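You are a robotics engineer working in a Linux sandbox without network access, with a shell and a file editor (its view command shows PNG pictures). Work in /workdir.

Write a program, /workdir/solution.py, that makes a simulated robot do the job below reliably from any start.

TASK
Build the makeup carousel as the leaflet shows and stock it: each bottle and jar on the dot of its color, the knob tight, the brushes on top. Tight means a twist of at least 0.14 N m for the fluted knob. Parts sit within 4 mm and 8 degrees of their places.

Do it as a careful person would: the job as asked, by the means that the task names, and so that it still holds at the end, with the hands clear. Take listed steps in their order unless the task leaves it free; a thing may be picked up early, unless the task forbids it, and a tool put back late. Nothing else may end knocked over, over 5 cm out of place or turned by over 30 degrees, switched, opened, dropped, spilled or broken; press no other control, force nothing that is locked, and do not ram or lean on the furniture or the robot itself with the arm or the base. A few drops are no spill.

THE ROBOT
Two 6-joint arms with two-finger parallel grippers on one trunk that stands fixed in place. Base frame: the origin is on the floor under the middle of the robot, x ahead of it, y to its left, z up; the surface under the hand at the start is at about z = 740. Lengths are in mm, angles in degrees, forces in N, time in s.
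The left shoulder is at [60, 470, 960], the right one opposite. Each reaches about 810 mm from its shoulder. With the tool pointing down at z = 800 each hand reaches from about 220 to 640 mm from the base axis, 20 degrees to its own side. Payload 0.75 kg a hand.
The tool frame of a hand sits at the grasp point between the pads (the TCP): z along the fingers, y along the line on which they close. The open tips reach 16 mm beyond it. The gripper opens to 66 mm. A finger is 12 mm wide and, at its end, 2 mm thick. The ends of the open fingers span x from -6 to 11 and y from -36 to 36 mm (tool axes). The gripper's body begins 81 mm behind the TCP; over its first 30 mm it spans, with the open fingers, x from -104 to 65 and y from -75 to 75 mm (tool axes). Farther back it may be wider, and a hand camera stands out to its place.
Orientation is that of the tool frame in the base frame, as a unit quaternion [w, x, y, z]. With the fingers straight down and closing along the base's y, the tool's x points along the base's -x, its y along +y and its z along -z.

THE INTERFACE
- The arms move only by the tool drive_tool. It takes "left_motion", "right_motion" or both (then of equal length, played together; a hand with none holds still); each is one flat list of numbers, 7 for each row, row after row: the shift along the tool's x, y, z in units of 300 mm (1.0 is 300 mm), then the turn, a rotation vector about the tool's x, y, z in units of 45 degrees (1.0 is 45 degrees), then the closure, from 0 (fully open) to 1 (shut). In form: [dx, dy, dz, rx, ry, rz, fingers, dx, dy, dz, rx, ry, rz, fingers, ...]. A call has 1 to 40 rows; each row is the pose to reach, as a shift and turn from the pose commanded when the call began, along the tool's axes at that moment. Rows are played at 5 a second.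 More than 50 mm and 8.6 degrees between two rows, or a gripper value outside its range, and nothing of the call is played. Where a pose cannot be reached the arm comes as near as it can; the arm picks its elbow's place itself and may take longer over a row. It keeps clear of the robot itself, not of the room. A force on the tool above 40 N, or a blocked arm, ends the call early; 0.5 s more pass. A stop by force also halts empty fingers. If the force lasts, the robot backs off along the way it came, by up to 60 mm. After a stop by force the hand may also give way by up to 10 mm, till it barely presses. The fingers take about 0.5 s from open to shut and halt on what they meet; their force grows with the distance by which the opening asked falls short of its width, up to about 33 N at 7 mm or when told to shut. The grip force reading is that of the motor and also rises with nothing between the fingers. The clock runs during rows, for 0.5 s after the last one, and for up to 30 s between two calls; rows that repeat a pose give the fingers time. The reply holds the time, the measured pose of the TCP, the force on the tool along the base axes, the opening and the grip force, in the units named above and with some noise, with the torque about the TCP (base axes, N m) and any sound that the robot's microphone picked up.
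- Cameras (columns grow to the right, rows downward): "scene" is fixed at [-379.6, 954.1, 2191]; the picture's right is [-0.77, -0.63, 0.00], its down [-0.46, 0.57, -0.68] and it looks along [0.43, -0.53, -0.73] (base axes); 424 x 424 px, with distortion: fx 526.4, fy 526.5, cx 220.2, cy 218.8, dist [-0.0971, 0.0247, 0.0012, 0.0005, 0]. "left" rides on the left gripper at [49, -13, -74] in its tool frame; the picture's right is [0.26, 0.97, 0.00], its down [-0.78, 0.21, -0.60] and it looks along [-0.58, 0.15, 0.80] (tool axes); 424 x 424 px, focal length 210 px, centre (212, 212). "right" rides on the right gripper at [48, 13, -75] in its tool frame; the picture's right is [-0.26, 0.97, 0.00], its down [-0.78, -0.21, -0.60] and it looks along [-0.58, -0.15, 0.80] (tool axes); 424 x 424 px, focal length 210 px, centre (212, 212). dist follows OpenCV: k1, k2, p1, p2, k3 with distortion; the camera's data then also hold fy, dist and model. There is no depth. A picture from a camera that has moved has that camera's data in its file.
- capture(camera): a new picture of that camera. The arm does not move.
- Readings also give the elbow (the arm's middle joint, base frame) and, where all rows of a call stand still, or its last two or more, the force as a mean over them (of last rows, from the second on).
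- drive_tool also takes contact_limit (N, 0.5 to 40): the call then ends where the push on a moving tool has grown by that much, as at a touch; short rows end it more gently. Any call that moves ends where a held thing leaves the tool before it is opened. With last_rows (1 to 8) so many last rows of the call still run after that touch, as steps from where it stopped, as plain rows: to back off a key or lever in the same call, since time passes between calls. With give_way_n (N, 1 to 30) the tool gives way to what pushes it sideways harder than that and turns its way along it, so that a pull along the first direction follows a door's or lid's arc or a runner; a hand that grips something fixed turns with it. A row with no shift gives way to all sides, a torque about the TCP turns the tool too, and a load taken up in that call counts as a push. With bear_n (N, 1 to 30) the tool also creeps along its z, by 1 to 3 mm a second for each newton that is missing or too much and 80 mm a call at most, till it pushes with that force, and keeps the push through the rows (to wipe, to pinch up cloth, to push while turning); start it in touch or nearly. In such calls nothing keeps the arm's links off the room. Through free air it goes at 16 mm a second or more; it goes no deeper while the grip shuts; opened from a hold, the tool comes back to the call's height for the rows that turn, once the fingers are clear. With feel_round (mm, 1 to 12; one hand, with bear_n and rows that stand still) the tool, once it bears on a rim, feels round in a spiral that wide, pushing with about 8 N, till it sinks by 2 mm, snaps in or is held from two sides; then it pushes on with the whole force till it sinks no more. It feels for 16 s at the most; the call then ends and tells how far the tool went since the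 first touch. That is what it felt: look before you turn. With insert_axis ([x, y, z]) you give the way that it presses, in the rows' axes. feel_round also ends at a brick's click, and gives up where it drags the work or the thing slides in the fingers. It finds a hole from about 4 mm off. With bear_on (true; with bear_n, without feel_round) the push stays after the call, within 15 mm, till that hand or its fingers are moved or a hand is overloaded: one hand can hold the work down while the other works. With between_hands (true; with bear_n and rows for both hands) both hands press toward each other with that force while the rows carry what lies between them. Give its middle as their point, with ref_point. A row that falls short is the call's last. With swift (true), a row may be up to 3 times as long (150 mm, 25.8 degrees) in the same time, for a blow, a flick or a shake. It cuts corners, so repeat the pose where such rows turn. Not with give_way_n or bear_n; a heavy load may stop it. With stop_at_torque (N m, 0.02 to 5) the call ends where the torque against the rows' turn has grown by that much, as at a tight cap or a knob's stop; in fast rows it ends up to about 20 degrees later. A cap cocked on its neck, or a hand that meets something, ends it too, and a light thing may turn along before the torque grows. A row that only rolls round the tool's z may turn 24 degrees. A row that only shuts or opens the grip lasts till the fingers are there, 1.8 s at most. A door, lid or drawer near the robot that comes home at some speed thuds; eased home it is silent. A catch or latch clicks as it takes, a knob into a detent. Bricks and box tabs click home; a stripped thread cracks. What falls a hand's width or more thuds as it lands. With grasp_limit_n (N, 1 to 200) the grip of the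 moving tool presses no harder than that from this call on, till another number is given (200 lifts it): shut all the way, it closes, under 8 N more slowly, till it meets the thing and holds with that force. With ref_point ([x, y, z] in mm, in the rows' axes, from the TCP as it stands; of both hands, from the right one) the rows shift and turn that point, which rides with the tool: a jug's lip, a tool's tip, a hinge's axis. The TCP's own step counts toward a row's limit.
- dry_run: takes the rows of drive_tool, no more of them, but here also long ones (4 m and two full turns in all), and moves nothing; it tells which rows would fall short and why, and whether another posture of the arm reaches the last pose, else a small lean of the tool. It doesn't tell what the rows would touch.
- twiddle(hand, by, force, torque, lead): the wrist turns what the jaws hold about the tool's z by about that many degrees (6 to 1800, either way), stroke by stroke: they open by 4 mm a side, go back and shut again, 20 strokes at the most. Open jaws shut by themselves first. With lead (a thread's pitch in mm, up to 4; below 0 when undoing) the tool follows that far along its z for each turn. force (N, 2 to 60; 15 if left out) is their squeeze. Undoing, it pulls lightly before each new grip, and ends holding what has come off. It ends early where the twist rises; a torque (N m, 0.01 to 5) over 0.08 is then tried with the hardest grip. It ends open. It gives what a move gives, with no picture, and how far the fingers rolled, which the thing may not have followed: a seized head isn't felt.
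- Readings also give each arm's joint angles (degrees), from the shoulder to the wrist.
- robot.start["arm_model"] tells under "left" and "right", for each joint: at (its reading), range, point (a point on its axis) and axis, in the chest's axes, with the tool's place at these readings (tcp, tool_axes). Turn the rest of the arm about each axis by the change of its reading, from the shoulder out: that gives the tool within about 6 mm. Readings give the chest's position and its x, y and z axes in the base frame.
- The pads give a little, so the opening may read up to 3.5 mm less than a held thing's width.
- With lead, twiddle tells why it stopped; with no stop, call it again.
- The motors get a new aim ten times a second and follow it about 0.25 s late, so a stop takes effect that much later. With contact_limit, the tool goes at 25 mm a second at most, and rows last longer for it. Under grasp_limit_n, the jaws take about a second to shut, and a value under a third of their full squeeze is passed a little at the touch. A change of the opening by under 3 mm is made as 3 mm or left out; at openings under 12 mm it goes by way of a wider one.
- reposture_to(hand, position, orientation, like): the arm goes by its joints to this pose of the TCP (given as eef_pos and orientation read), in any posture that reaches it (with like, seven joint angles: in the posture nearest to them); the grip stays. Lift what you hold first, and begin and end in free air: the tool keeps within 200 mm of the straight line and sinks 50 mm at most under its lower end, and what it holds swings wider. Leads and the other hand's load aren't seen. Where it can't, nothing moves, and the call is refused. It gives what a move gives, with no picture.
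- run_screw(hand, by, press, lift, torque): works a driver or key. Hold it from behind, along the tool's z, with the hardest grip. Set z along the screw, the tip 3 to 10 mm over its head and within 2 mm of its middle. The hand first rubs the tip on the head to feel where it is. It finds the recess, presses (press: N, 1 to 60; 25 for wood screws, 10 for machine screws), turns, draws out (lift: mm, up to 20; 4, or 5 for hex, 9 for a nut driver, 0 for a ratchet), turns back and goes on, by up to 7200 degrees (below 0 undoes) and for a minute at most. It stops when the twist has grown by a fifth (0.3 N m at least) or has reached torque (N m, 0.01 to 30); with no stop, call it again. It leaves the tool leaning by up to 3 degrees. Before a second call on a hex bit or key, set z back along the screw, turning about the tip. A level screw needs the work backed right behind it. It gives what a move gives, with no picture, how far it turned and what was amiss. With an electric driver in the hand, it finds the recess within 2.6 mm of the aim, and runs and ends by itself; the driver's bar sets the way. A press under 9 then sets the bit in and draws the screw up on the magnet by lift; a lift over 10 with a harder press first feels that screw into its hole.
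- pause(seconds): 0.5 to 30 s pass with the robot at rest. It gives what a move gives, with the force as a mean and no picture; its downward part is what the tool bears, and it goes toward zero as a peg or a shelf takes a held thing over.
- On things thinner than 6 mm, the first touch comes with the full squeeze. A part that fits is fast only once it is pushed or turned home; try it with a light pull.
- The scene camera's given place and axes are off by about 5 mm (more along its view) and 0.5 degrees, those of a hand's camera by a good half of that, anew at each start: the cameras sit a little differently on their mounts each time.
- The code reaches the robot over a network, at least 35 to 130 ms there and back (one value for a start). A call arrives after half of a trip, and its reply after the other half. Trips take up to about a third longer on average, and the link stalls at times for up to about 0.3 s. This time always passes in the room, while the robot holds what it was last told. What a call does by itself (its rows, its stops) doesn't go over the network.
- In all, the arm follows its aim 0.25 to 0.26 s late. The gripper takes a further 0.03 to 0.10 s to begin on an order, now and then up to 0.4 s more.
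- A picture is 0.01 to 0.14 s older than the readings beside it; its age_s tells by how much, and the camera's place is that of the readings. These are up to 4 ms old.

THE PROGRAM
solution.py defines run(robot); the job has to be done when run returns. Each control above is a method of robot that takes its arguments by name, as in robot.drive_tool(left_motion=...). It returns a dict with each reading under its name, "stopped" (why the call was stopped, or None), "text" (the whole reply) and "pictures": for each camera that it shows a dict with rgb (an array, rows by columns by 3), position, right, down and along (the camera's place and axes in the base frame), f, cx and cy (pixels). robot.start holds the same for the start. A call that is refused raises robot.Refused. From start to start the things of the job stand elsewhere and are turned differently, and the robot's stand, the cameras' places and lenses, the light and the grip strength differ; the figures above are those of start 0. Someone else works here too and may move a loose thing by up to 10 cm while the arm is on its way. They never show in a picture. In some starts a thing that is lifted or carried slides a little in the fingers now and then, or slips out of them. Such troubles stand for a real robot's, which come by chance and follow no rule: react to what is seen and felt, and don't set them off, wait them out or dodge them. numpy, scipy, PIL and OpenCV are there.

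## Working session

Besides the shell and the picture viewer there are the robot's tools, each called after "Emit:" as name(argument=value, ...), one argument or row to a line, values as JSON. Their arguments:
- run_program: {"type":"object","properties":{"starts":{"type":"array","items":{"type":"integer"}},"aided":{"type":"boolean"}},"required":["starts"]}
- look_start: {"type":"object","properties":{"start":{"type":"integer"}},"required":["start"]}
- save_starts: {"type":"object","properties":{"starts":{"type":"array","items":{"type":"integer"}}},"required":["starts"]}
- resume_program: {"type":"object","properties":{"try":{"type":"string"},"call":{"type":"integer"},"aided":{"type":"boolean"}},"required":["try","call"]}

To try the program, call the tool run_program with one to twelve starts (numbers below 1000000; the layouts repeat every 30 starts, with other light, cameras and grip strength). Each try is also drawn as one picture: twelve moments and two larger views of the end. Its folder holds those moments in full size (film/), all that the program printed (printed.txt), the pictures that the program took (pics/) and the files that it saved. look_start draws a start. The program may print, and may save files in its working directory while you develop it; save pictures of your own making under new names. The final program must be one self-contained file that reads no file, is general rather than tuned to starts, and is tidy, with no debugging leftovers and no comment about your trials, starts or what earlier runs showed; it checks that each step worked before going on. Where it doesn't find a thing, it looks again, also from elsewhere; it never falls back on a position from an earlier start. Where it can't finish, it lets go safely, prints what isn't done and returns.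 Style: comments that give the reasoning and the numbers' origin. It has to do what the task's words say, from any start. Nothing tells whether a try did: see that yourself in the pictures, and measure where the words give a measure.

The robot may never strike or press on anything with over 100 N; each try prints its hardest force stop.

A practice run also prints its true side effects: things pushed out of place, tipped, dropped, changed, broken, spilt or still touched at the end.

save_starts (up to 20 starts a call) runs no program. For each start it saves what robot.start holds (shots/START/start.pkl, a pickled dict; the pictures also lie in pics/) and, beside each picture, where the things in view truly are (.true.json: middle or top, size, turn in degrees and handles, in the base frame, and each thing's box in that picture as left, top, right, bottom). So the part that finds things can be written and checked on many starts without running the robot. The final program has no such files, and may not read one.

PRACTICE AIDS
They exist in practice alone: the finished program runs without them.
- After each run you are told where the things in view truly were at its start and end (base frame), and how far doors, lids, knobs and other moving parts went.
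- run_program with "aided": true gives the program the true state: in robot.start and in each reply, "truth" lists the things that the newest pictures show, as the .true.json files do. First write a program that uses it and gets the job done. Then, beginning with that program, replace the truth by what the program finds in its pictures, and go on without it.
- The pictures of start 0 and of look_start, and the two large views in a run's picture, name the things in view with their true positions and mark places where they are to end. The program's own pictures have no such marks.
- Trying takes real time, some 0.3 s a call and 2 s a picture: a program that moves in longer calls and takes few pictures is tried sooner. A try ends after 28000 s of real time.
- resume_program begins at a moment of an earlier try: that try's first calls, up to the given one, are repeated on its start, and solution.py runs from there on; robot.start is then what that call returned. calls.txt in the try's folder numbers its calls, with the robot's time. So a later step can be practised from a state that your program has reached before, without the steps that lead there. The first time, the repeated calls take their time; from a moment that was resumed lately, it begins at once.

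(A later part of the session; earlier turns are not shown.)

View /workdir/runs/045_start124/film.png

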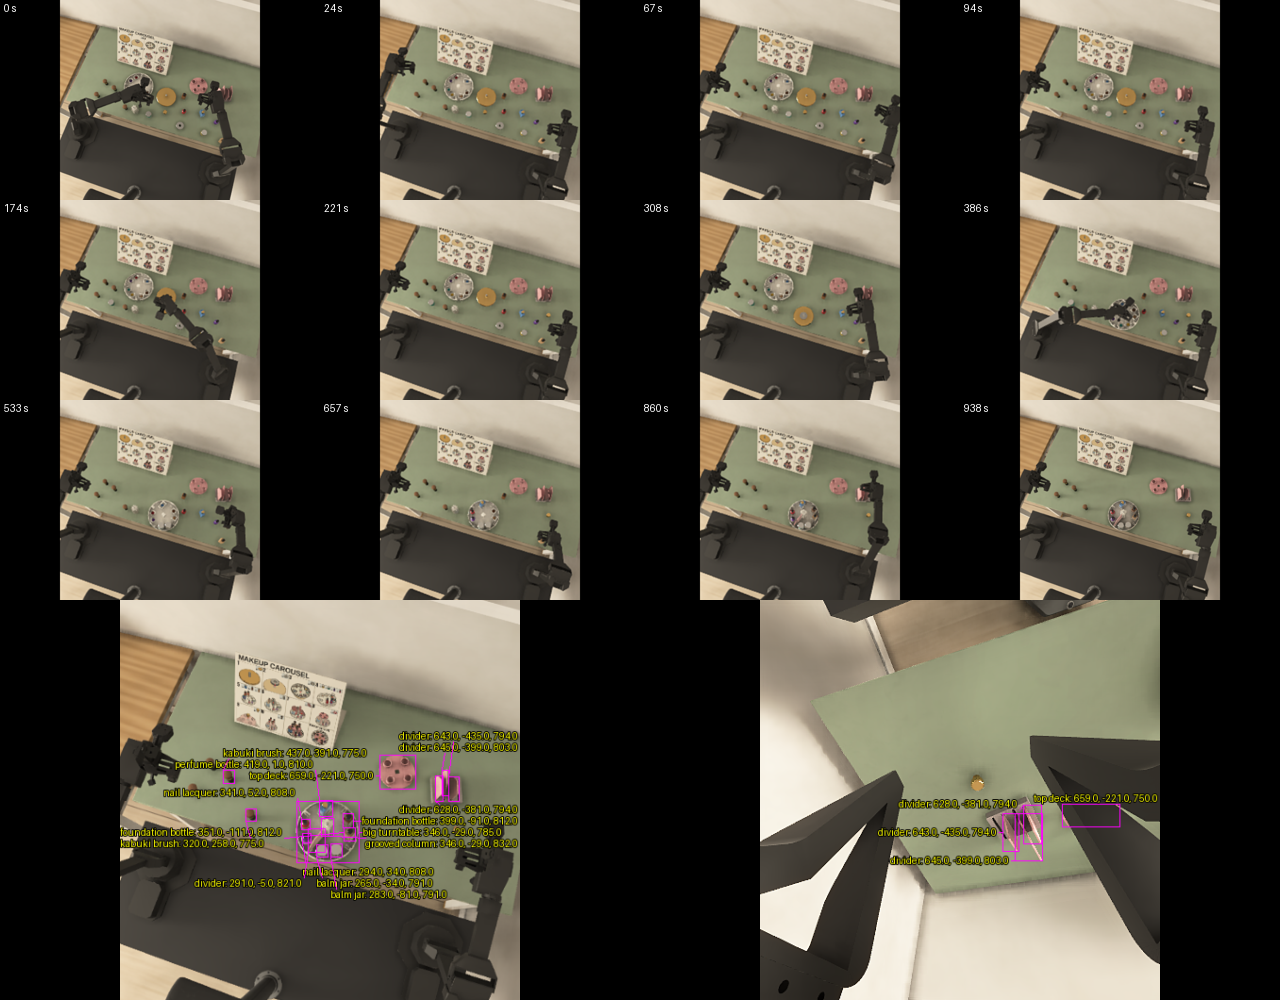

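```bash
cd /workdir && tail -60 runs/045_start124/calls.txt | cut -c1-220; ls runs/045_start124 runs/045_start124/pics | tail -30
```

```text
451 830.2 s drive_tool
452 831.7 s drive_tool
453 832.7 s drive_tool
454 832.7 s capture
455 833.8 s drive_tool
456 834.7 s drive_tool
457 836.5 s drive_tool
458 838.2 s drive_tool
459 839.2 s drive_tool
460 839.2 s capture
461 841.0 s drive_tool
462 843.1 s drive_tool
463 843.2 s capture
464 848.5 s drive_tool
465 851.6 s drive_tool
466 856.5 s drive_tool
467 859.7 s drive_tool
468 861.9 s drive_tool
469 861.9 s capture
470 863.9 s drive_tool
471 864.0 s capture
472 865.4 s drive_tool
473 866.7 s drive_tool
474 868.7 s drive_tool
475 869.6 s drive_tool
476 870.6 s drive_tool
477 871.5 s drive_tool
478 872.5 s drive_tool
479 873.6 s drive_tool
480 876.3 s drive_tool
481 877.1 s reposture_to
482 878.3 s drive_tool
483 879.9 s drive_tool
484 882.9 s drive_tool
485 884.2 s drive_tool
486 884.3 s capture
487 888.5 s drive_tool
488 888.5 s capture
489 892.9 s drive_tool
490 893.0 s capture
491 897.2 s drive_tool
492 897.2 s capture
493 901.7 s drive_tool
494 901.8 s capture
495 906.0 s drive_tool
496 906.0 s capture
497 910.4 s drive_tool
498 910.5 s capture
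499 914.7 s drive_tool
500 914.7 s capture
501 919.1 s drive_tool
502 919.2 s capture
503 923.4 s drive_tool
504 923.4 s capture
505 927.8 s drive_tool
506 927.9 s capture
507 932.1 s drive_tool
508 932.1 s capture
509 936.9 s drive_tool
510 938.5 s drive_tool
511_left.json
511_left.png
518_right.json
518_right.png
520_right.json
520_right.png
535_right.json
535_right.png
537_right.json
537_right.png
539_right.json
539_right.png
541_right.json
541_right.png
543_right.json
543_right.png
546_right.json
546_right.png
548_right.json
548_right.png
550_right.json
550_right.png
552_right.json
552_right.png
554_right.json
554_right.png
556_right.json
556_right.png
558_right.json
558_right.png
```

```bash
cd /workdir && cat src/j_plan.py
```

```text
# ------------------------------------------------------------------------------- planning

TRAVEL_Z = TABLE_Z + 145   # over the tallest loose thing, wherever someone may have put it
BRACE_GAP = 18
TILTS = (0, 10, 20, 28, 36, 44, 50, 53, 56, -12, -24)
TOPPLED_TILTS = (40, 50, 60, 75, 90, 105, 120, 135, 145)   # from the part's axis, like TILTS

# A way to move a thing: the arm, the tool's pose in the thing's frame, how wide the thing is
# there, and how far the fingers open to take it.
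Plan = collections.namedtuple("Plan", "cost arm grasp width opening")


def leaning(position, yaw, tilt):
    """A tool that points down, and tilt degrees toward yaw. Its camera is on the opposite side."""
    return pose(position, turn(2, yaw) @ turn(1, -tilt) @ POINTING_DOWN)


def facing(point, yaw, tilt, distance):
    """A leaning tool whose camera sees a point from some distance, a little short of the fingertips."""
    return leaning(point, yaw, tilt) @ pose(np.array([0.33, 0, -0.94]) * distance + (-48, 0, 75))


def turns(period):
    return range(0, 360, period or 15)


def moved_balls(T, balls):
    return np.c_[carry(T, balls[:, :3]), balls[:, 3]]


def room_between(these, those):
    """The least distance between two sets of balls, in space or in a plane."""
    return (np.linalg.norm(these[:, None, :-1] - those[:, :-1], axis=-1) - these[:, -1:] - those[:, -1]).min()


def within_reach(side, T):
    """The pose T, drawn toward the shoulder as far as the arm needs."""
    wrist = T[:3, 3] - T[:3, 2] * HAND - SHOULDER[side]
    excess = norm(wrist[:2]) - np.sqrt(max(590 ** 2 - wrist[2] ** 2, 0))
    return shifted(T, -max(excess, 0) * unit(wrist * (1, 1, 0)))


class Planner:
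    """Chooses grasps and ways that the arms can reach and that touch nothing."""

    def __init__(self, world, arms):
        self.world, self.arms = world, arms
        self.keep_clear = []   # discs (spot, radius) on which nothing is to be parked

    def nearer_arm(self, spot):
        return min(self.arms, key=lambda arm: norm(spot - SHOULDER[arm.side][:2]))

    def clearance(self, arm, q, gap, apart=(), load=None):
        """The room round an arm in a posture, and round its load (kind, pose in the tool's frame).
        apart lists the things and arms that don't count."""
        balls = arm.balls(q, gap)
        # The fingertips may come close to the table top; the rest of the hand may not.
        body = balls[balls[:, 3] > 0]
        least = min((body[:, 2] - body[:, 3]).min() - TABLE_Z, balls[:, 2].min() - TABLE_Z + 10)
        # The robot keeps clear of itself by its readings, not by where the hand truly is.
        least = min(least, room_to_stand(moved_balls(chain(arm.side, q)[0], hand_balls(arm.side, round(gap)))))
        if load:
            balls = np.vstack([balls, moved_balls(arm.calibration.tool(q) @ load[1], load[0].balls)])
        for other in self.arms:
            if other is not arm and other not in apart:
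                least = min(least, room_between(balls, other.balls(other.q, other.gap)) - 10)
        return min(least, self.world.clearance(balls, apart))

    def posture_cost(self, arm, T, lift, mass):
        """How awkward it is for an arm to come straight down to T from lift mm above."""
        if lean_of(T) < 118 or abs(T[2, 1]) > 0.5:   # the hand, or one of its fingers, would lie too low
            return np.inf
        postures = [arm.calibration.reading_for(raised(T, by)) for by in (0, lift)]
        cost = sum(strain(q) for q in postures) + (T[2, 1] / 0.25) ** 2
        return cost if cost < np.inf and gravity_load(arm.side, postures[0], mass)[1] < SHOULDER_LIMIT else np.inf

    def crowding(self, arm, T, gap, apart, least=2.5):
        """How close the hand comes to other things on its way down to T, as a cost."""
        room = min(self.clearance(arm, arm.reading_for(raised(T, by)), gap, [*apart, *self.arms]) for by in (3, 18, 35))
        return np.inf if room < least else 3 * max(0, 1 - room / 14) ** 2

    def lift_over(self, seat):
        return max(TRAVEL_Z - seat.T[2, 3], seat.entry + 25, 35)

    def grasps(self, arm, thing, seat):
        """The tool's poses, in a standing thing's frame, in which an arm might hold it: (cost, pose, width)."""
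        grip = thing.kind.grip
        tilts = [tilt for tilt in TILTS if tilt >= grip.tilt - 24 or seat.host is None]
        for point, yaw, tilt in itertools.product(grip.points, turns(grip.period), tilts):
            if not grip.period:   # one of the turns is to point straight away from the shoulder
                yaw += heading(carry(thing.T, point)[:2] - SHOULDER[arm.side][:2]) - yaw_of(thing.T)
            # A tool that leans backward hides the seat from its camera. A deep grip is the safer.
            cost = (max(tilt, 0) / 40) ** 2 + (min(tilt - grip.tilt * bool(seat.host), 0) / 18) ** 2 + 2 * (tilt > 45)
            cost += 0.1 * (point[2] - grip.points[0][2])
            # At the very end of the reach, the fingers' last millimetres have to do.
            yield cost, leaning(point, yaw, tilt) @ pose(-PAD - UP * 4 * (tilt > 45)), grip.width

    def toppled_grasps(self, arm, thing):
        """The same for a thing that has fallen over. A tool that slants toward its foot can then also
        hold it upright. Where it is round, the tool may lean sideways, with a shallower grip."""
        kind, down = thing.kind, heading(-thing.T[2, :2])
        for cost, z, period in ((0, kind.grip.points[0][2], kind.grip.period), (0.5, BELLY[kind], kind.period)):
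            sideways = range(0, 360, 20) if thing.inverted else (0,) if period else (0, -20, 20)
            for aside, tilt, way in itertools.product(sideways, TOPPLED_TILTS, (1, -1)):
                grasp = leaning((0, 0, z), down + aside + 90 - 90 * way, tilt * way)
                grasp = grasp @ pose(-PAD - UP * 3 * bool(aside or thing.inverted))
                if lean_of(thing.T @ grasp) > 118:
                    width = kind.width(grasp) if cost else kind.grip.width
                    hand = moved_balls(grasp, hand_balls(arm.side, round(width) + 3))
                    if (kind.shape.distance(hand[:, :3]) - hand[:, 3]).min() > 0:
                        yield cost, grasp, width

    def plan(self, thing, seat, lift=None):
        """The cheapest way to take a thing to a seat, or None. With lift, it only rises so far."""
        options, known, mass = [], {}, thing.kind.mass
        spare = 13 if thing.kind is DIVIDER else 16 if thing.lies else 22

        def cached(function, arm, T, *more):
            key = (function, arm, *np.round(T[:3].ravel(), 2), more[0])
            if key not in known:
                known[key] = function(arm, T, *more)
            return known[key]

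        for arm in self.arms:
            for cost, grasp, width in self.toppled_grasps(arm, thing) if thing.lies else self.grasps(arm, thing, seat):
                T = thing.T @ grasp
                cost += sum(3 * np.exp(-(norm(offset(T, tried)) / 22) ** 2) for tried in thing.tried)
                cost += self.posture_cost(arm, T, lift or max(TRAVEL_Z - thing.T[2, 3], 35), mass)
                if thing.kind is FOOT:   # it is best pushed with a pad, not dragged by their friction
                    cost += 1.5 - 1.5 * abs(T[:2, 1] @ unit(seat.T[:2, 3] - thing.spot))
                if cost < np.inf:
                    for end in (seat.turned(by).T @ grasp for by in turns(seat.period)):
                        total = cost + 1.5 * cached(self.posture_cost, arm, end, lift or self.lift_over(seat), mass)
                        if total < np.inf:
                            options.append((Plan(total, arm, grasp, width, min(OPEN, width + spare)), T, end))
        best = None
        for plan, T, end in sorted(options, key=lambda option: option[0].cost):
            if best and plan.cost >= best.cost:
                break
            cost = plan.cost + cached(self.crowding, plan.arm, T, plan.opening, [thing])
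            if cost < (best.cost if best else np.inf):
                cost += cached(self.crowding, plan.arm, end, plan.width + 9, [thing])
                if cost < (best.cost if best else np.inf):
                    best = plan._replace(cost=cost)
        return best

    def best_turn(self, arm, seat, lift=None):
        """The seat, turned so that the arm best brings what it holds there; None if it can't."""
        thing, offers = arm.held, []
        for by in turns(seat.period):
            turned = seat.turned(by)
            T = turned.T @ inverse(thing.local)
            cost = 1.5 * self.posture_cost(arm, T, lift or self.lift_over(seat), arm.mass)
            if cost < np.inf:   # the grip's own error may use up the plan's margin
                offers.append((cost + self.crowding(arm, T, arm.width + 9, [thing], least=0), turned))
        cost, turned = min(offers, key=lambda offer: offer[0], default=(np.inf, None))
        return turned if cost < np.inf else None

    def viewpoint(self, arm, point, distance, turned):
        """A pose from which an arm's camera sees a point from above, some distance away. The hand
        is turned by about so many degrees from pointing away from its shoulder."""
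        outward, offers = heading(point[:2] - SHOULDER[arm.side][:2]), []
        for yaw, tilt, farther in itertools.product(range(-180, 180, 30), (-20, -5, 10, 25), (0, 50)):
            T = facing(point, yaw, tilt, distance + farther)
            T = raised(T, max(0, TRAVEL_Z + 20 - T[2, 3]))
            cost = (wrap(yaw - turned - outward) / 60) ** 2 + (tilt / 30) ** 2 + farther / 25
            offers.append((cost + strain(arm.calibration.reading_for(T)), T))
        for cost, T in sorted(offers, key=lambda offer: offer[0]):
            if cost < np.inf and self.clearance(arm, arm.reading_for(T), OPEN, self.arms) > 15:
                return T
        return within_reach(arm.side, leaning((*point[:2], TRAVEL_Z + 110), outward, 30))

    def lookout(self, helper, arm, seat):
        """A pose from which a helper sees the face of the divider that an arm holds over a seat, all
        the way down, or None."""
        swept = np.vstack([arm.balls(arm.reading_for(raised(arm.T, -by)), arm.gap) for by in (0, 60, 120)])
        point, offers = carry(seat.T, (-10, 0, 105)), []
        for yaw, tilt, distance in itertools.product(turns(0), (20, 35, 50), (230, 280, 330)):
            T, edge_on = facing(point, yaw, tilt, distance), np.cos(np.radians(yaw - yaw_of(seat.T))) ** 2
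            if edge_on < 0.7:
                cost = 3 * edge_on + ((tilt - 35) / 20) ** 2 + distance / 80
                offers.append((cost + strain(helper.calibration.reading_for(T)), T))
        for cost, T in sorted(offers, key=lambda offer: offer[0]):
            if cost < np.inf:
                q = helper.reading_for(T)
                if self.clearance(helper, q, OPEN) > 25 and room_between(helper.balls(q, OPEN), swept) > 35:
                    return T
        return None

    def brace(self, arm):
        """How an arm can pinch the outer end of a divider, clear of a hand that turns the knob:
        the divider and the tool's pose in its frame."""
        def profile(balls):
            return np.c_[np.linalg.norm(balls[:, :2], axis=1), balls[:, 2:]]

        on_knob = raised(self.world.one(DECK).T, DECK_FLOOR + 29) @ leaning((0, 0, 0), 0, 0) @ pose(-PAD)
        swept, offers = hand_balls(arm.side, 40), []
        for divider, tilt in itertools.product(self.world.all(DIVIDER), range(10, 55, 5)):
            grasp = leaning((36, 0, 42), 0, -tilt) @ pose(-PAD)
            postures = [arm.calibration.reading_for(divider.T @ grasp @ pose((0, 0, -back))) for back in (0, 35, 70)]
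            cost = sum(strain(q) for q in postures)
            if cost < np.inf:
                room = min(self.clearance(arm, q, BRACE_GAP, [divider, *self.arms]) for q in postures)
                balls = moved_balls(inverse(on_knob), arm.balls(postures[0], BRACE_GAP))
                spare = room_between(profile(balls), profile(swept))
                if room > 3 and spare > 8:
                    offers.append((cost + 10 / room + 30 / spare, divider, grasp))
        if not offers:
            raise Trouble("the %s hand cannot hold the carousel" % arm.side)
        return min(offers, key=lambda offer: offer[0])[1:]

    def route(self, arm, goal):
        """Readings that take an arm, with what it holds, up, over everything and down to a pose."""
        load = arm.held and (arm.held.kind, arm.held.local)
        lowest = hand_balls(arm.side, round(arm.gap))
        lowest = np.vstack([lowest, moved_balls(load[1], load[0].balls)]) if load else lowest

        def room(q):
            return self.clearance(arm, q, arm.gap, [arm.held], load)

        def over(T, height):
            balls = moved_balls(T, lowest)
            return within_reach(arm.side, raised(T, max(0, height - (balls[:, 2] - balls[:, 3]).min())))

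        offers = []
        for height, inward in itertools.product(TRAVEL_Z + np.array([0, 30, 60, 95, 130]), (0, 60, 120)):
            a, b = over(arm.T, height), over(goal, height)
            across = swing(arm.reading_for(a), arm.reading_for(b))
            if inward:   # a swing bulges away from the shoulder; this draws its middle in
                middle = arm.calibration.tool((across[0] + across[-1]) / 2)
                drawn = shifted(middle, inward * unit((SHOULDER[arm.side] - middle[:3, 3]) * (1, 1, 0)))
                drawn = arm.calibration.reading_for(drawn)
                if strain(drawn) == np.inf:
                    continue
                bend = np.sin(np.pi * eased(len(across)))
                across = list(across + np.outer(bend, drawn - (across[0] + across[-1]) / 2))
            readings = across
            if norm(offset(arm.T, a)) > 4:
                readings = arm.straight(arm.T, a, 30) + readings
            if norm(offset(b, goal)) > 0.1:
                readings = readings + arm.straight(b, goal, 30)
            between = [(p + q) / 2 for p, q in zip(across, across[1:])]
            offers.append((min(room(q) for q in across + between), readings))
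            if offers[-1][0] > 14:
                break
        least, readings = max(offers, key=lambda offer: offer[0])
        if least < 4:
            raise Trouble("no free way for the %s arm" % arm.side)
        return readings

    def parking(self, thing, mover, taker, avoid=()):
        """Seats on the bare table, the best first, that one arm reaches and another reaches with ease."""
        spots = np.mgrid[220:660:15.0, -640:640:15.0].reshape(2, -1).T
        discs = [t.disc for t in self.world.loose() if t is not thing] + [*self.keep_clear, *avoid]
        room = np.min([np.linalg.norm(spots - at, axis=1) - radius for at, radius in discs], 0)
        room = np.minimum(room, self.world.table.room(spots) + 15) - thing.kind.radius
        spots, room = spots[room > 28], room[room > 28]
        costs = np.maximum(0, 1 - room / 70) * 3 + np.linalg.norm(spots - thing.spot, axis=1) / 400
        # Next to a wall, the hand has no room to turn.
        costs += np.maximum(0, 1 - self.world.table.read(self.world.table.open, spots) / 170) * 10
        for arm, far in ((mover, 620), (taker, 530)):
            reach = np.linalg.norm(spots - SHOULDER[arm.side][:2], axis=1)
            costs += (np.maximum(0, reach - far) ** 2 + np.maximum(0, 280 - reach) ** 2) / 45 ** 2
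        seats = []
        for spot in spots[np.argsort(costs)]:
            if all(norm(spot - seat.T[:2, 3]) > 40 for seat in seats) and len(seats) < 10:
                seats.append(Seat(None, upright(*spot, TABLE_Z)))
        return seats

    def stowage(self, thing, seat=None, avoid=()):
        """A plan and a parking place, off the discs to avoid, where a thing then stands; or None.
        With a seat, an arm has to be able to take it on from there to that."""
        mover = self.nearer_arm(thing.spot)
        for taker in self.arms[::-1] if seat else [mover]:
            for parking in self.parking(thing, mover, taker, avoid):
                plan = self.plan(thing, parking)
                with thing.supposed(parking.T):
                    if plan and (not seat or self.plan(thing, seat)):
                        return plan, parking
        return None

    def relaying(self, thing):
        """Like stowage, for a toppled thing that cannot be stood up from where it is: it is laid
        on its side in the open, with its foot pointing away from an arm or across that arm's way."""
        mover, flat = self.nearer_arm(thing.spot), thing.T
        if thing.inverted:
            flat = raised(TOPPLED[thing.kind][0][1][0], TABLE_Z)
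        middle = carry(flat, UP * thing.kind.height / 2) * (1, 1, 0)
        for parking, across in itertools.product(self.parking(thing, mover, mover), (90, -90, 180)):
            at = parking.T[:3, 3] * (1, 1, 0)
            across += heading(at - SHOULDER[mover.side]) - heading(flat[:2, 2])
            parking = Seat(None, shifted(spun(flat, across, middle), at - middle), 360 * bool(thing.kind.period))
            plan = self.plan(thing, parking)
            with thing.supposed(parking.T):
                if plan and self.stowage(thing):
                    return plan, parking
        return None

    def site(self):
        """Where to build: a spot that both arms reach well and that few things have to leave.
        Returns it and these things, and keeps the foot's way there clear from now on."""
        foot, offers = self.world.one(FOOT), []
        for spot in [foot.spot, *np.mgrid[310:480:10.0, -160:100:10.0].reshape(2, -1).T]:
            left, right = (norm(spot - SHOULDER[side][:2]) for side in ("left", "right"))
            # The right arm sets most parts and needs to point straight down over the middle.
            cost = (max(0, right - 520) / 22) ** 2 + (max(0, left - 580) / 35) ** 2
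            if spot[0] < 310 or right > 545 or cost > 25 or self.world.table.room(spot) < FOOT.radius - 5:
                continue
            lane = np.linspace(foot.spot, spot, 12)
            blockers = []
            for t in self.world.loose():
                beside_lane = np.linalg.norm(lane - t.spot, axis=1).min() - t.kind.radius - FOOT.radius
                beside_rim = norm(spot - t.spot) - t.kind.radius - TURNTABLE.radius
                # The ring and the turntable are gone by the time the carousel is wide. The knob
                # and the brushes are taken from beside it when it is tall.
                needed = -np.inf if t.kind in (RING, TURNTABLE) else 45 if t.kind in (KNOB, BRUSH) else 22
                if t is not foot and (beside_lane < 8 + t.kind.height / 8 or beside_rim < needed):
                    blockers.append(t)
                    cost += {EMPTY_RACK: np.inf, TURNTABLE: 6, DECK: 3}.get(t.kind, 1)
            discs = [(at, FOOT.radius) for at in lane] + [(spot, TURNTABLE.radius + 25)]
            offers.append((cost + norm(spot - foot.spot) / 300, spot, discs, blockers))
        cost, *choice = min(offers, key=lambda offer: offer[0], default=(np.inf,))
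        if cost == np.inf:
            raise Trouble("no room for the carousel within reach of both arms")
        spot, self.keep_clear, blockers = choice
        return spot, blockers
```

```bash
cd /workdir && cat src/k_hands.py
```

```text
# ------------------------------------------------------------------------------- looking

def rest_pose(side):
    return leaning((300, -470 * MIRROR[side], 1080), 0, 0)


# The right hand's views for the survey (x, y, z, yaw, tilt), mirrored for the left one. They
# cover the table between them, and differ in every joint, which the calibration needs.
VIEWS = ((260, -440, 1030, 15, -10), (420, -480, 1090, 105, -20), (480, -500, 1090, 90, -10),
         (400, -500, 1040, -30, 0), (360, -380, 1060, 15, -20), (340, -260, 1030, 15, -20),
         (460, -180, 1060, -60, -10), (360, -60, 1000, 60, -10), (260, -100, 1030, 30, -10))
RESTING = (6, 6, 0.15, 0.1, 0.1, 4)   # spreads of a thing that can only have slid and turned
# Of an outline in its right place, 0.65 and more lies on edges; in a wrong place, under 0.5.
SEEN = 0.56
GLIMPSE = 0.08   # a smaller share of an outline tells nothing


class Eyes:
    """Moves the hand cameras about, and keeps the world model true to their pictures."""

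    def __init__(self, robot):
        self.world = World()
        self.arms = left, right = Arm(robot, "left"), Arm(robot, "right")
        left.mate, right.mate = right, left
        self.planner = Planner(self.world, self.arms)

    def tour(self, arm, aside=0):
        """Pictures of an arm's half of the table, taken from high above anything on it."""
        s, pictures = MIRROR[arm.side], []
        for x, y, z, yaw, tilt in VIEWS:
            T = leaning((x - abs(aside) / 2, y * s, z), (yaw + aside) * s, tilt)
            arm.track(swing(arm.q, arm.reading_for(T)))
            pictures.append(arm.look())
        arm.track(swing(arm.q, arm.reading_for(rest_pose(arm.side))))
        return pictures

    def survey(self, aside):
        """Calibrates both arms and finds the kit, with the views turned aside by some degrees."""
        for arm in self.arms:
            arm.calibration = Calibration(arm.side)
            arm.track(swing(arm.q, arm.reading_for(rest_pose(arm.side))))
        tours = [self.tour(arm, aside) for arm in self.arms]
        own_fingers = [finger_sighting(tour, OPEN) for tour in tours]
        adjust(own_fingers, {})
        pictures = tours[0] + tours[1]
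        for p in pictures:
            p.cover_fingers(OPEN)
        sightings, places = colour_sightings(pictures)
        adjust(own_fingers + sightings, places)
        # The landmarks' edges sharpen the calibration enough to tell the smaller things apart.
        for kinds in (LANDMARKS, KIT):
            missing = self.world.search(kinds, pictures)
            self.world.refine(pictures, own_fingers)
        if missing:
            raise Trouble("not found: " + ", ".join(kind.name for kind in missing))
        self.world.table = Table(pictures, self.world.things)
        self.world.unpack_rack()

    def park(self, arm):
        if norm(arm.T[:2, 3] - rest_pose(arm.side)[:2, 3]) > 40 or arm.T[2, 3] < 1040:
            arm.track(self.planner.route(arm, rest_pose(arm.side)))

    def travel(self, arm, T):
        if arm.mate.closure < 1:
            self.park(arm.mate)
        arm.track(self.planner.route(arm, T))

    def view(self, arm, point, distance, turned=0):
        """A picture of a point from above."""
        self.travel(arm, self.planner.viewpoint(arm, point, distance, turned))
        arm.open_to(OPEN)
        return arm.look()

    def spot(self, thing, picture, span=3, enough=SEEN):
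        """Corrects the place of a thing at rest. Returns whether it is there, or None if it is hidden."""
        fit = self.world.sight(thing, picture, span, RESTING)
        if fit.visible > GLIMPSE and fit.match < 0.7 and thing.kind in (TURNTABLE, DECK):
            # These turn at a touch, with all that is on them.
            before = thing.local
            self.world.find_turn(thing, [picture], np.arange(-44, 45, 2), 5)
            fit = max(fit, self.world.sight(thing, picture, 5, RESTING), key=evidence)
            thing.local = before
        self.log("spot", thing.name, offset(thing.T, picture.camera @ fit.T)[[0, 1, 2, 5]], round(fit.match, 2), round(fit.visible, 2))
        if fit.visible < GLIMPSE:
            return None
        if fit.match > enough:
            thing.slide(picture.camera @ fit.T)
        return fit.match > enough

    def find_near(self, thing, least):
        """Looks for a thing round its last place, standing or toppled. Returns whether it was found."""
        arm, last, pictures = self.planner.nearer_arm(thing.spot), np.array([*thing.disc[0], TABLE_Z]), []
        for turned in (0, 70, -70):
            pictures.append(self.view(arm, last, 330, turned))
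            # By its outline alone, a squat thing on its head would pass for one that stands.
            if not thing.lies and thing.kind not in SQUAT and self.spot(thing, pictures[-1], 6, 0.7):
                return True
            if len(pictures) > 1 and self.world.locate(thing, pictures, least, lost=True):
                if any(self.spot(thing, p, 6) for p in self.world.best_views(thing, pictures)[:1]):
                    return True
        return False

    def find_again(self, thing):
        """Like find_near, and then all over the table, which leaves fewer things to take it for."""
        if self.find_near(thing, 0.3):
            return True
        for arm in self.arms:
            self.park(arm)
        pictures = self.tour(self.arms[0]) + self.tour(self.arms[1])
        return self.world.locate(thing, pictures, 0.15, lost=True) and self.find_near(thing, 0.2)

    def see_rack(self, rack):
        """Looks how the dividers stand: one that has fallen back may lean as far as its slot lets it.
        Returns whether the rack is still in its place."""
        arm = self.planner.nearer_arm(rack.spot)
        pictures = [self.view(arm, rack.T[:3, 3], 300, turned) for turned in (0, 70)]
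        if not any(self.spot(rack, p, 6) for p in pictures):
            return False
        for divider in self.world.riders(rack):
            poses, scores = [divider.home.T @ nudge((0, 0, 0, lean, 0, 0)) for lean in (0, -6, 6)], 0
            for p in pictures:
                others = self.world.in_the_way(divider, p.camera)
                scores += np.array([s for s, _ in p.search(DIVIDER.shape, inverse(p.camera) @ poses, 1, others)])
            divider.put(poses[scores.argmax()], rack)
            self.log("lean", round(lean_of(divider.T)), scores)
        return True

    def gauge(self, arm, thing):
        """Takes out what height error the survey has left, by how big a wide part looks from close
        by. Returns the pictures."""
        pictures = [self.view(arm, thing.T[:3, 3], 220, turned) for turned in (50, -50)]
        fits = [(p, self.world.sight(thing, p, 6, (5, 5, 5, 1, 1, 4))) for p in pictures]
        poses = [p.camera @ fit.T for p, fit in fits if fit.match > SEEN]
        self.log("gauge", arm.side, [(round((p.camera @ f.T)[2, 3] - thing.T[2, 3], 1), round(f.match, 2)) for p, f in fits])
        if poses:
            arm.calibration.sag += np.clip(np.mean([T[2, 3] for T in poses]) - thing.T[2, 3], -4, 4)
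        self.spot(thing, pictures[-1], 6)
        return pictures

    def post(self, arm, seat):
        """A hand sees its own divider edge on. This posts the other hand where it sees its face."""
        helper, guide = arm.mate, seat.guide
        T = self.planner.lookout(helper, arm, seat)
        if T is None:
            return
        self.travel(helper, T)
        helper.open_to(OPEN)
        across, along = helper.look(), arm.look()
        for picture in (across, along):
            self.spot(guide, picture, 4)
        # The arms' calibrations differ by a millimetre or two. What both see takes that out.
        fit, top = self.world.sight(guide, across, 4, (3, 3, 1.5, 0.2, 0.2, 0.5)), UP * seat.entry
        helper.skew = across.skew = (carry(guide.T, top) - carry(across.camera @ fit.T, top)) * (fit.match > SEEN)
        self.log("post", helper.skew, round(fit.match, 2), round(fit.visible, 2))
        if self.see_held(arm, across) is not None:
            self.see_held(arm, along)

    def fit_held(self, arm, picture, spreads, may_slide=True):
        """Corrects how the load lies in the fingers, within spreads in the tool's axes. Returns by
        how much (mm) its foot was off, or None if it is not to be made out."""
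        thing, about = arm.held, inverse(arm.held.local) @ pose(PAD)
        expected, others = inverse(picture.camera) @ thing.T, self.world.in_the_way(thing, picture.camera)
        fit = picture.fit(thing.kind.shape, expected, firmness(spreads, about), others, (6, 4, 3, 2, 1.5, 1.5))
        self.log("held", picture.calibration.side, offset(expected @ about, fit.T @ about), round(fit.match, 2), round(fit.visible, 2))
        if fit.visible < GLIMPSE:
            return 0.0
        # Between flat pads it can slide two ways and swing about the line on which they close.
        for far, good in ((9, 0.72), (21, 0.6)):
            if may_slide and fit.match < good:
                slides = itertools.product(range(-far, far + 1, 3), range(-6, 22, 3), range(-15 - far, 16 + far, 4))
                poses = [thing.T @ about @ nudge((x, 0, z, 0, swung, 0)) @ inverse(about) for x, z, swung in slides]
                if not thing.kind.grip.period:   # held by a round cap, it can also twist
                    poses += [thing.T @ upright(0, 0, 0, by) for by in range(-42, 45, 6)]
                loose = firmness(np.maximum(spreads, (4, 0, 4, 0, 5, 0)), about)
                best = self.world.sight_among(thing, picture, poses, 3, loose)
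                self.log("slid?", offset(expected @ about, best.T @ about), round(best.match, 2), round(best.visible, 2))
                fit = best if best.match > 0.65 and evidence(best) > 1.2 * evidence(fit) else fit
        if fit.match < 0.45:
            return None
        thing.put(picture.camera @ fit.T, arm)
        return norm(offset(expected, fit.T)[:3])

    def see_held(self, arm, picture):
        """Like fit_held, with each camera trusted for what it can tell."""
        if arm.held.kind is not DIVIDER:
            return self.fit_held(arm, picture, (0.7, 0.4, 0.3, 0.5, 1.5, 1.5))
        if picture.calibration is not arm.calibration:
            return self.fit_held(arm, picture, (2, 0.02, 2, 0.02, 3, 0.02))
        return self.fit_held(arm, picture, (0.02, 0.4, 0.02, 0.5, 0.02, 1.5), may_slide=False) or 0.0

    def see_pressing(self, arm, seat):
        """Looks how the load lies while it may press on its seat. Returns the nudge of its lead from
        where that belongs, and by how many degrees the push rocks the carousel."""
        picture, guide, lead = arm.watcher.look(), seat.guide, pose(arm.held.kind.lead)
        self.see_held(arm, picture)
        T = guide.T
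        if guide.kind in (TURNTABLE, DECK):
            # It rocks about the edge of the glide ring, by up to 5 degrees.
            ring = self.world.one(RING)
            pivot = upright(*ring.spot, ring.T[2, 3] + RING.height, heading((seat.T @ lead)[:2, 3] - ring.spot))
            pivot = pivot @ pose((RING.radius, 0, 0))
            poses = [pivot @ nudge((0, 0, 0, 0, rock, 0)) @ inverse(pivot) @ spun(T, yaw)
                     for rock in (0, 2.5, 5) for yaw in (-3, 0, 3)]
            fit = self.world.sight_among(guide, picture, poses, 2, firmness((2, 2, 0.3, 1, 2, 4), inverse(T) @ pivot))
            self.log("rocked", offset(T, picture.camera @ fit.T), round(fit.match, 2), round(fit.visible, 2))
            if fit.visible > GLIMPSE:
                T = picture.camera @ fit.T if fit.match > SEEN else T
        lie = offset(T @ inverse(guide.T) @ seat.T @ lead, arm.held.T @ lead)
        self.log("lie", lie, round(lean_of(T), 1), arm.reply[arm.side + "_force"])
        return lie, lean_of(T)

    def see_seated(self, thing, picture):
        """Whether a picture shows a thing in its seat (True), amiss near it (its pose) or not at all (None)."""
        seat, radius = thing.seat, thing.ball[1]
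        if thing.kind is DIVIDER and abs(unit(picture.camera[:3, 3] - thing.ball[0]) @ thing.T[:3, 1]) < 0.25:
            return None   # edge on
        self.spot(seat.guide, picture)
        fit = self.world.sight(thing, picture, 2, (0.7, 0.7, 4, 0.7, 0.7, 2))
        if fit.match < 0.68 and fit.visible > GLIMPSE:
            leans = np.arange(-3, 4) * min(8, 200 / radius)
            poses = [raised(thing.T, height) @ nudge((0, 0, 0, a, b, c)) for height, a, b, c in itertools.product(
                np.linspace(0, min(seat.entry + 2, 24), 3), leans, leans, leans[::3] if thing.kind.period else [0])]
            amiss = self.world.sight_among(thing, picture, poses, 6, firmness((3, 3, 4, 4, 4, 6)))
            fit = amiss if evidence(amiss) > 1.2 * evidence(fit) else fit
        T = picture.camera @ fit.T
        d = offset(thing.T, T)
        self.log("after", d, round(fit.match, 2), round(fit.visible, 2))
        if fit.match < 0.6 or fit.visible < GLIMPSE:
            return None
        # The turntable is judged by its height alone: it hides the foot, which may have been pushed.
        aside = norm(d[:2]) * (thing.kind is not TURNTABLE)
        return True if aside < 4.5 and d[2] < min(6, seat.entry / 2) and lean_of(T) < 6 else T


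# ------------------------------------------------------------------------------ handling

class Hands(Eyes):
    """Picks things up and sets them down."""

    def confirm(self, thing, picture, span):
        # Seen edge on, a divider hardly shows its place. What it stands in does, if less sharply.
        shown, enough = (thing.parent, 0.45) if thing.kind is DIVIDER else (thing, SEEN)
        # Some views show only faint edges. What was found there time and again needs less proof.
        if not self.spot(shown, picture, span, max(enough - 0.06 * (len(thing.tried) - 1), 0.35)):
            raise Trouble("the %s is not where it was" % thing.name)

    def pick(self, thing, plan):
        arm, width = plan.arm, plan.width
        T = thing.T @ plan.grasp
        thing.tried.append(T)
        depth = thing.depth(T)
        behind = T @ pose((0, 0, max(depth + 50, TRAVEL_Z - T[2, 3] + 17) / T[2, 2]))
        q = arm.calibration.reading_for(behind)
        direct = lean_of(T) > 135 and strain(q) < np.inf and self.planner.clearance(arm, q, OPEN, self.arms) > 8
        if direct:
            self.travel(arm, behind)
            arm.open_to(OPEN)
        self.confirm(thing, arm.look() if direct else self.view(arm, thing.T[:3, 3], 260), 8)
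        over = raised(thing.T @ plan.grasp, depth + 12)
        if direct:
            arm.line(over, 15)
        else:
            self.travel(arm, over)
        self.confirm(thing, arm.look(), 5)
        arm.open_to(plan.opening)
        T = thing.T @ plan.grasp
        arm.line(raised(T, depth + 3), 15)
        arm.line(T, 8)
        arm.settle(T, PAD, (1.2, 1.2, 1.3, 2, 2, 2), 4)
        arm.shut()
        self.log("grip", arm.gap, offset(T, arm.T))
        if not max(width - 4, 1.2) < arm.gap < width + 2:
            arm.open_to(plan.opening)
            raise Trouble("the fingers missed the " + thing.name)
        # The fingers have centred it between them, and squared it up if it has flat sides.
        miss = carry(inverse(arm.T) @ T, PAD) - PAD
        thing.origin = None if thing.parent else Seat(None, thing.T, 360)
        thing.parent, thing.local = arm, pose(miss * (1, 0, 1)) @ inverse(plan.grasp)
        arm.held, arm.width, thing.tried = thing, width, []

    def at(self, arm, seat, height):
        """The tool's pose that holds its load so far above a seat."""
        return raised(seat.T @ inverse(arm.held.local), height)

    def height(self, arm, seat):
        return arm.held.T[2, 3] - seat.T[2, 3]

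    def aim(self, arm, seat):
        """Looks at the load and at its seat. Returns by how much the load had slid, or None."""
        picture = arm.watcher.look()
        slid = self.see_held(arm, picture)
        if seat.guide and self.spot(seat.guide, picture, 4) is False and seat.guide.parent is None:
            raise Trouble("the %s is not where it was" % seat.guide.name)
        return slid

    def bring(self, arm, seat):
        """Brings the load over a seat and looks at both. Returns the seat, turned to suit the arm."""
        for _ in range(3):
            turned = self.planner.best_turn(arm, seat)
            if turned is None:
                raise Trouble("the %s cannot be set down the way it lies in the fingers" % arm.held.name)
            self.travel(arm, self.at(arm, turned, seat.entry + 25))
            if grooved(arm.held, seat):
                self.post(arm, turned)
            slid = self.aim(arm, seat)
            if slid is None and seat.host:
                raise Trouble("the %s does not lie in the fingers as it should" % arm.held.name)
            if slid is None or slid < 6:
                break
        return turned

    def enter(self, arm, seat):
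        """Gets the load started in its seat. The joints scatter by about as much as the seats
        forgive, so it may land on the rim: then it is lifted and tried again, a little aside."""
        thing, hover = arm.held, seat.entry + 3
        for attempt in range(14):
            # The golden angle spreads the later tries evenly round the aim.
            aside = turn(2, 137.5 * attempt)[:, 0] * seat.play / 2 * np.sqrt(max(attempt - 2, 0))
            if grooved(thing, seat):   # the groove is 7 mm deep, and the column's top is in the way behind it
                aside += min(1.5 + 0.5 * attempt, 3) * seat.T[:3, 0]
            arm.line(shifted(self.at(arm, seat, hover), aside), 8)
            if attempt:
                self.aim(arm, seat)
            over = shifted(self.at(arm, seat, hover), aside)
            arm.settle(over, carry(thing.local, thing.kind.lead), (0.8, 0.8, 2, 1.5, 1.5, 2), 3)
            for push in (0, 4):
                goal = max(seat.entry - seat.chamfer - 2.5, -1.5) - push
                arm.line(raised(over, goal - hover), 4, free=False)
                lie, rock = self.see_pressing(arm, seat)
                if askew(lie, seat):
                    break
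                if lie[2] < seat.inside:
                    return
                if lie[2] > seat.entry - 2 or rock > 2.5:
                    break
            hover = np.clip(lie[2] + 3, hover, seat.entry + 10)   # clear of what it has met
        raise Trouble("the %s does not go into its place" % thing.name)

    def lower(self, arm, seat):
        """Lowers the load until the seat bears it. Where it sticks, it is eased, and turned a little."""
        for stalls, wiggle in enumerate((0, 0, 1.2, -1.2, 2.4, -2.4, 0)):
            if stalls:
                stuck = self.height(arm, seat)
                arm.line(self.at(arm, seat, np.clip(seat.inside - 2, stuck + 3, stuck + 10)), 6, free=False)
                self.realign(arm, seat)
            height, before = self.height(arm, seat), np.inf
            while 1.5 < height < before - 4:
                before, goal = height, max(height - 10, -2.1)
                T = spun(self.at(arm, seat, goal), wiggle, carry(seat.T, arm.held.kind.lead))
                arm.line(T, 5, free=False)
                height = self.height(arm, seat)
                self.log("lowered", round(goal), offset(seat.T, arm.held.T), arm.reply[arm.side + "_force"])
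            if height < 3.5 or (seat.host is None and stalls):
                break
        arm.relax()

    def realign(self, arm, seat):
        """Looks again, part way down, and lines a divider up with its grooves."""
        self.aim(arm, seat)
        if grooved(arm.held, seat):
            T = self.at(arm, seat, self.height(arm, seat))
            arm.settle(T, carry(arm.held.local, DIVIDER.lead), (1.5, 1.5, 4, 2, 2, 0.8), 2)

    def release(self, arm, T, parent=None):
        """Lets go of the load, which is then at T, and rises clear of it."""
        thing, arm.held = arm.held, None
        thing.put(T, parent)
        arm.open_to(max(arm.width, thing.kind.grip.width) + 9)   # a brush's head is wider than its handle
        arm.line(raised(arm.T, max(thing.depth(arm.T), 0) + 21), 12)

    def set_down(self, arm, seat):
        """Sets the load on the table."""
        seat = self.bring(arm, seat)
        arm.line(self.at(arm, seat, 6), 10)
        self.lower(arm, seat)
        self.release(arm, pose((*arm.held.spot, seat.T[2, 3]), seat.T[:3, :3]))

    def insert(self, arm, seat):
        """Puts the load into a seat. Returns the seat, as it was turned."""
        seat = self.bring(arm, seat)
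        try:
            self.enter(arm, seat)
            if grooved(arm.held, seat):
                # Sliding down the column, it can turn the carousel, and would then miss its second
                # groove, which is 15 mm high.
                self.lower(arm, seat._replace(local=raised(seat.local, 23)))
                self.realign(arm, seat)
            self.lower(arm, seat)
            lie, _ = self.see_pressing(arm, seat)
            # What sticks in the last part of the way drops home as the fingers open.
            if lie[2] > min(seat.inside, 10) or (lie[2] > 3.5 and askew(lie, seat)):
                raise Trouble("the %s sticks" % arm.held.name)
        except Trouble:
            if arm.grips:
                raise
            # It has left the fingers right over its seat. The check will show where it went.
        self.release(arm, seat.T, seat.host)
        return seat


def grooved(thing, seat):
    """Whether a thing is a divider on its way into the carousel."""
    return thing.kind is DIVIDER and seat.host is not None and seat.host.kind is TURNTABLE


def askew(lie, seat):
    """Whether a part lies too far aside or leans too much to be in its seat. The taller that is, the
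    more an error of a degree or two in the carousel's lean adds to the measure."""
    return norm(lie[:2]) > 4 + seat.entry / 35 or norm(lie[3:5]) > 7
```

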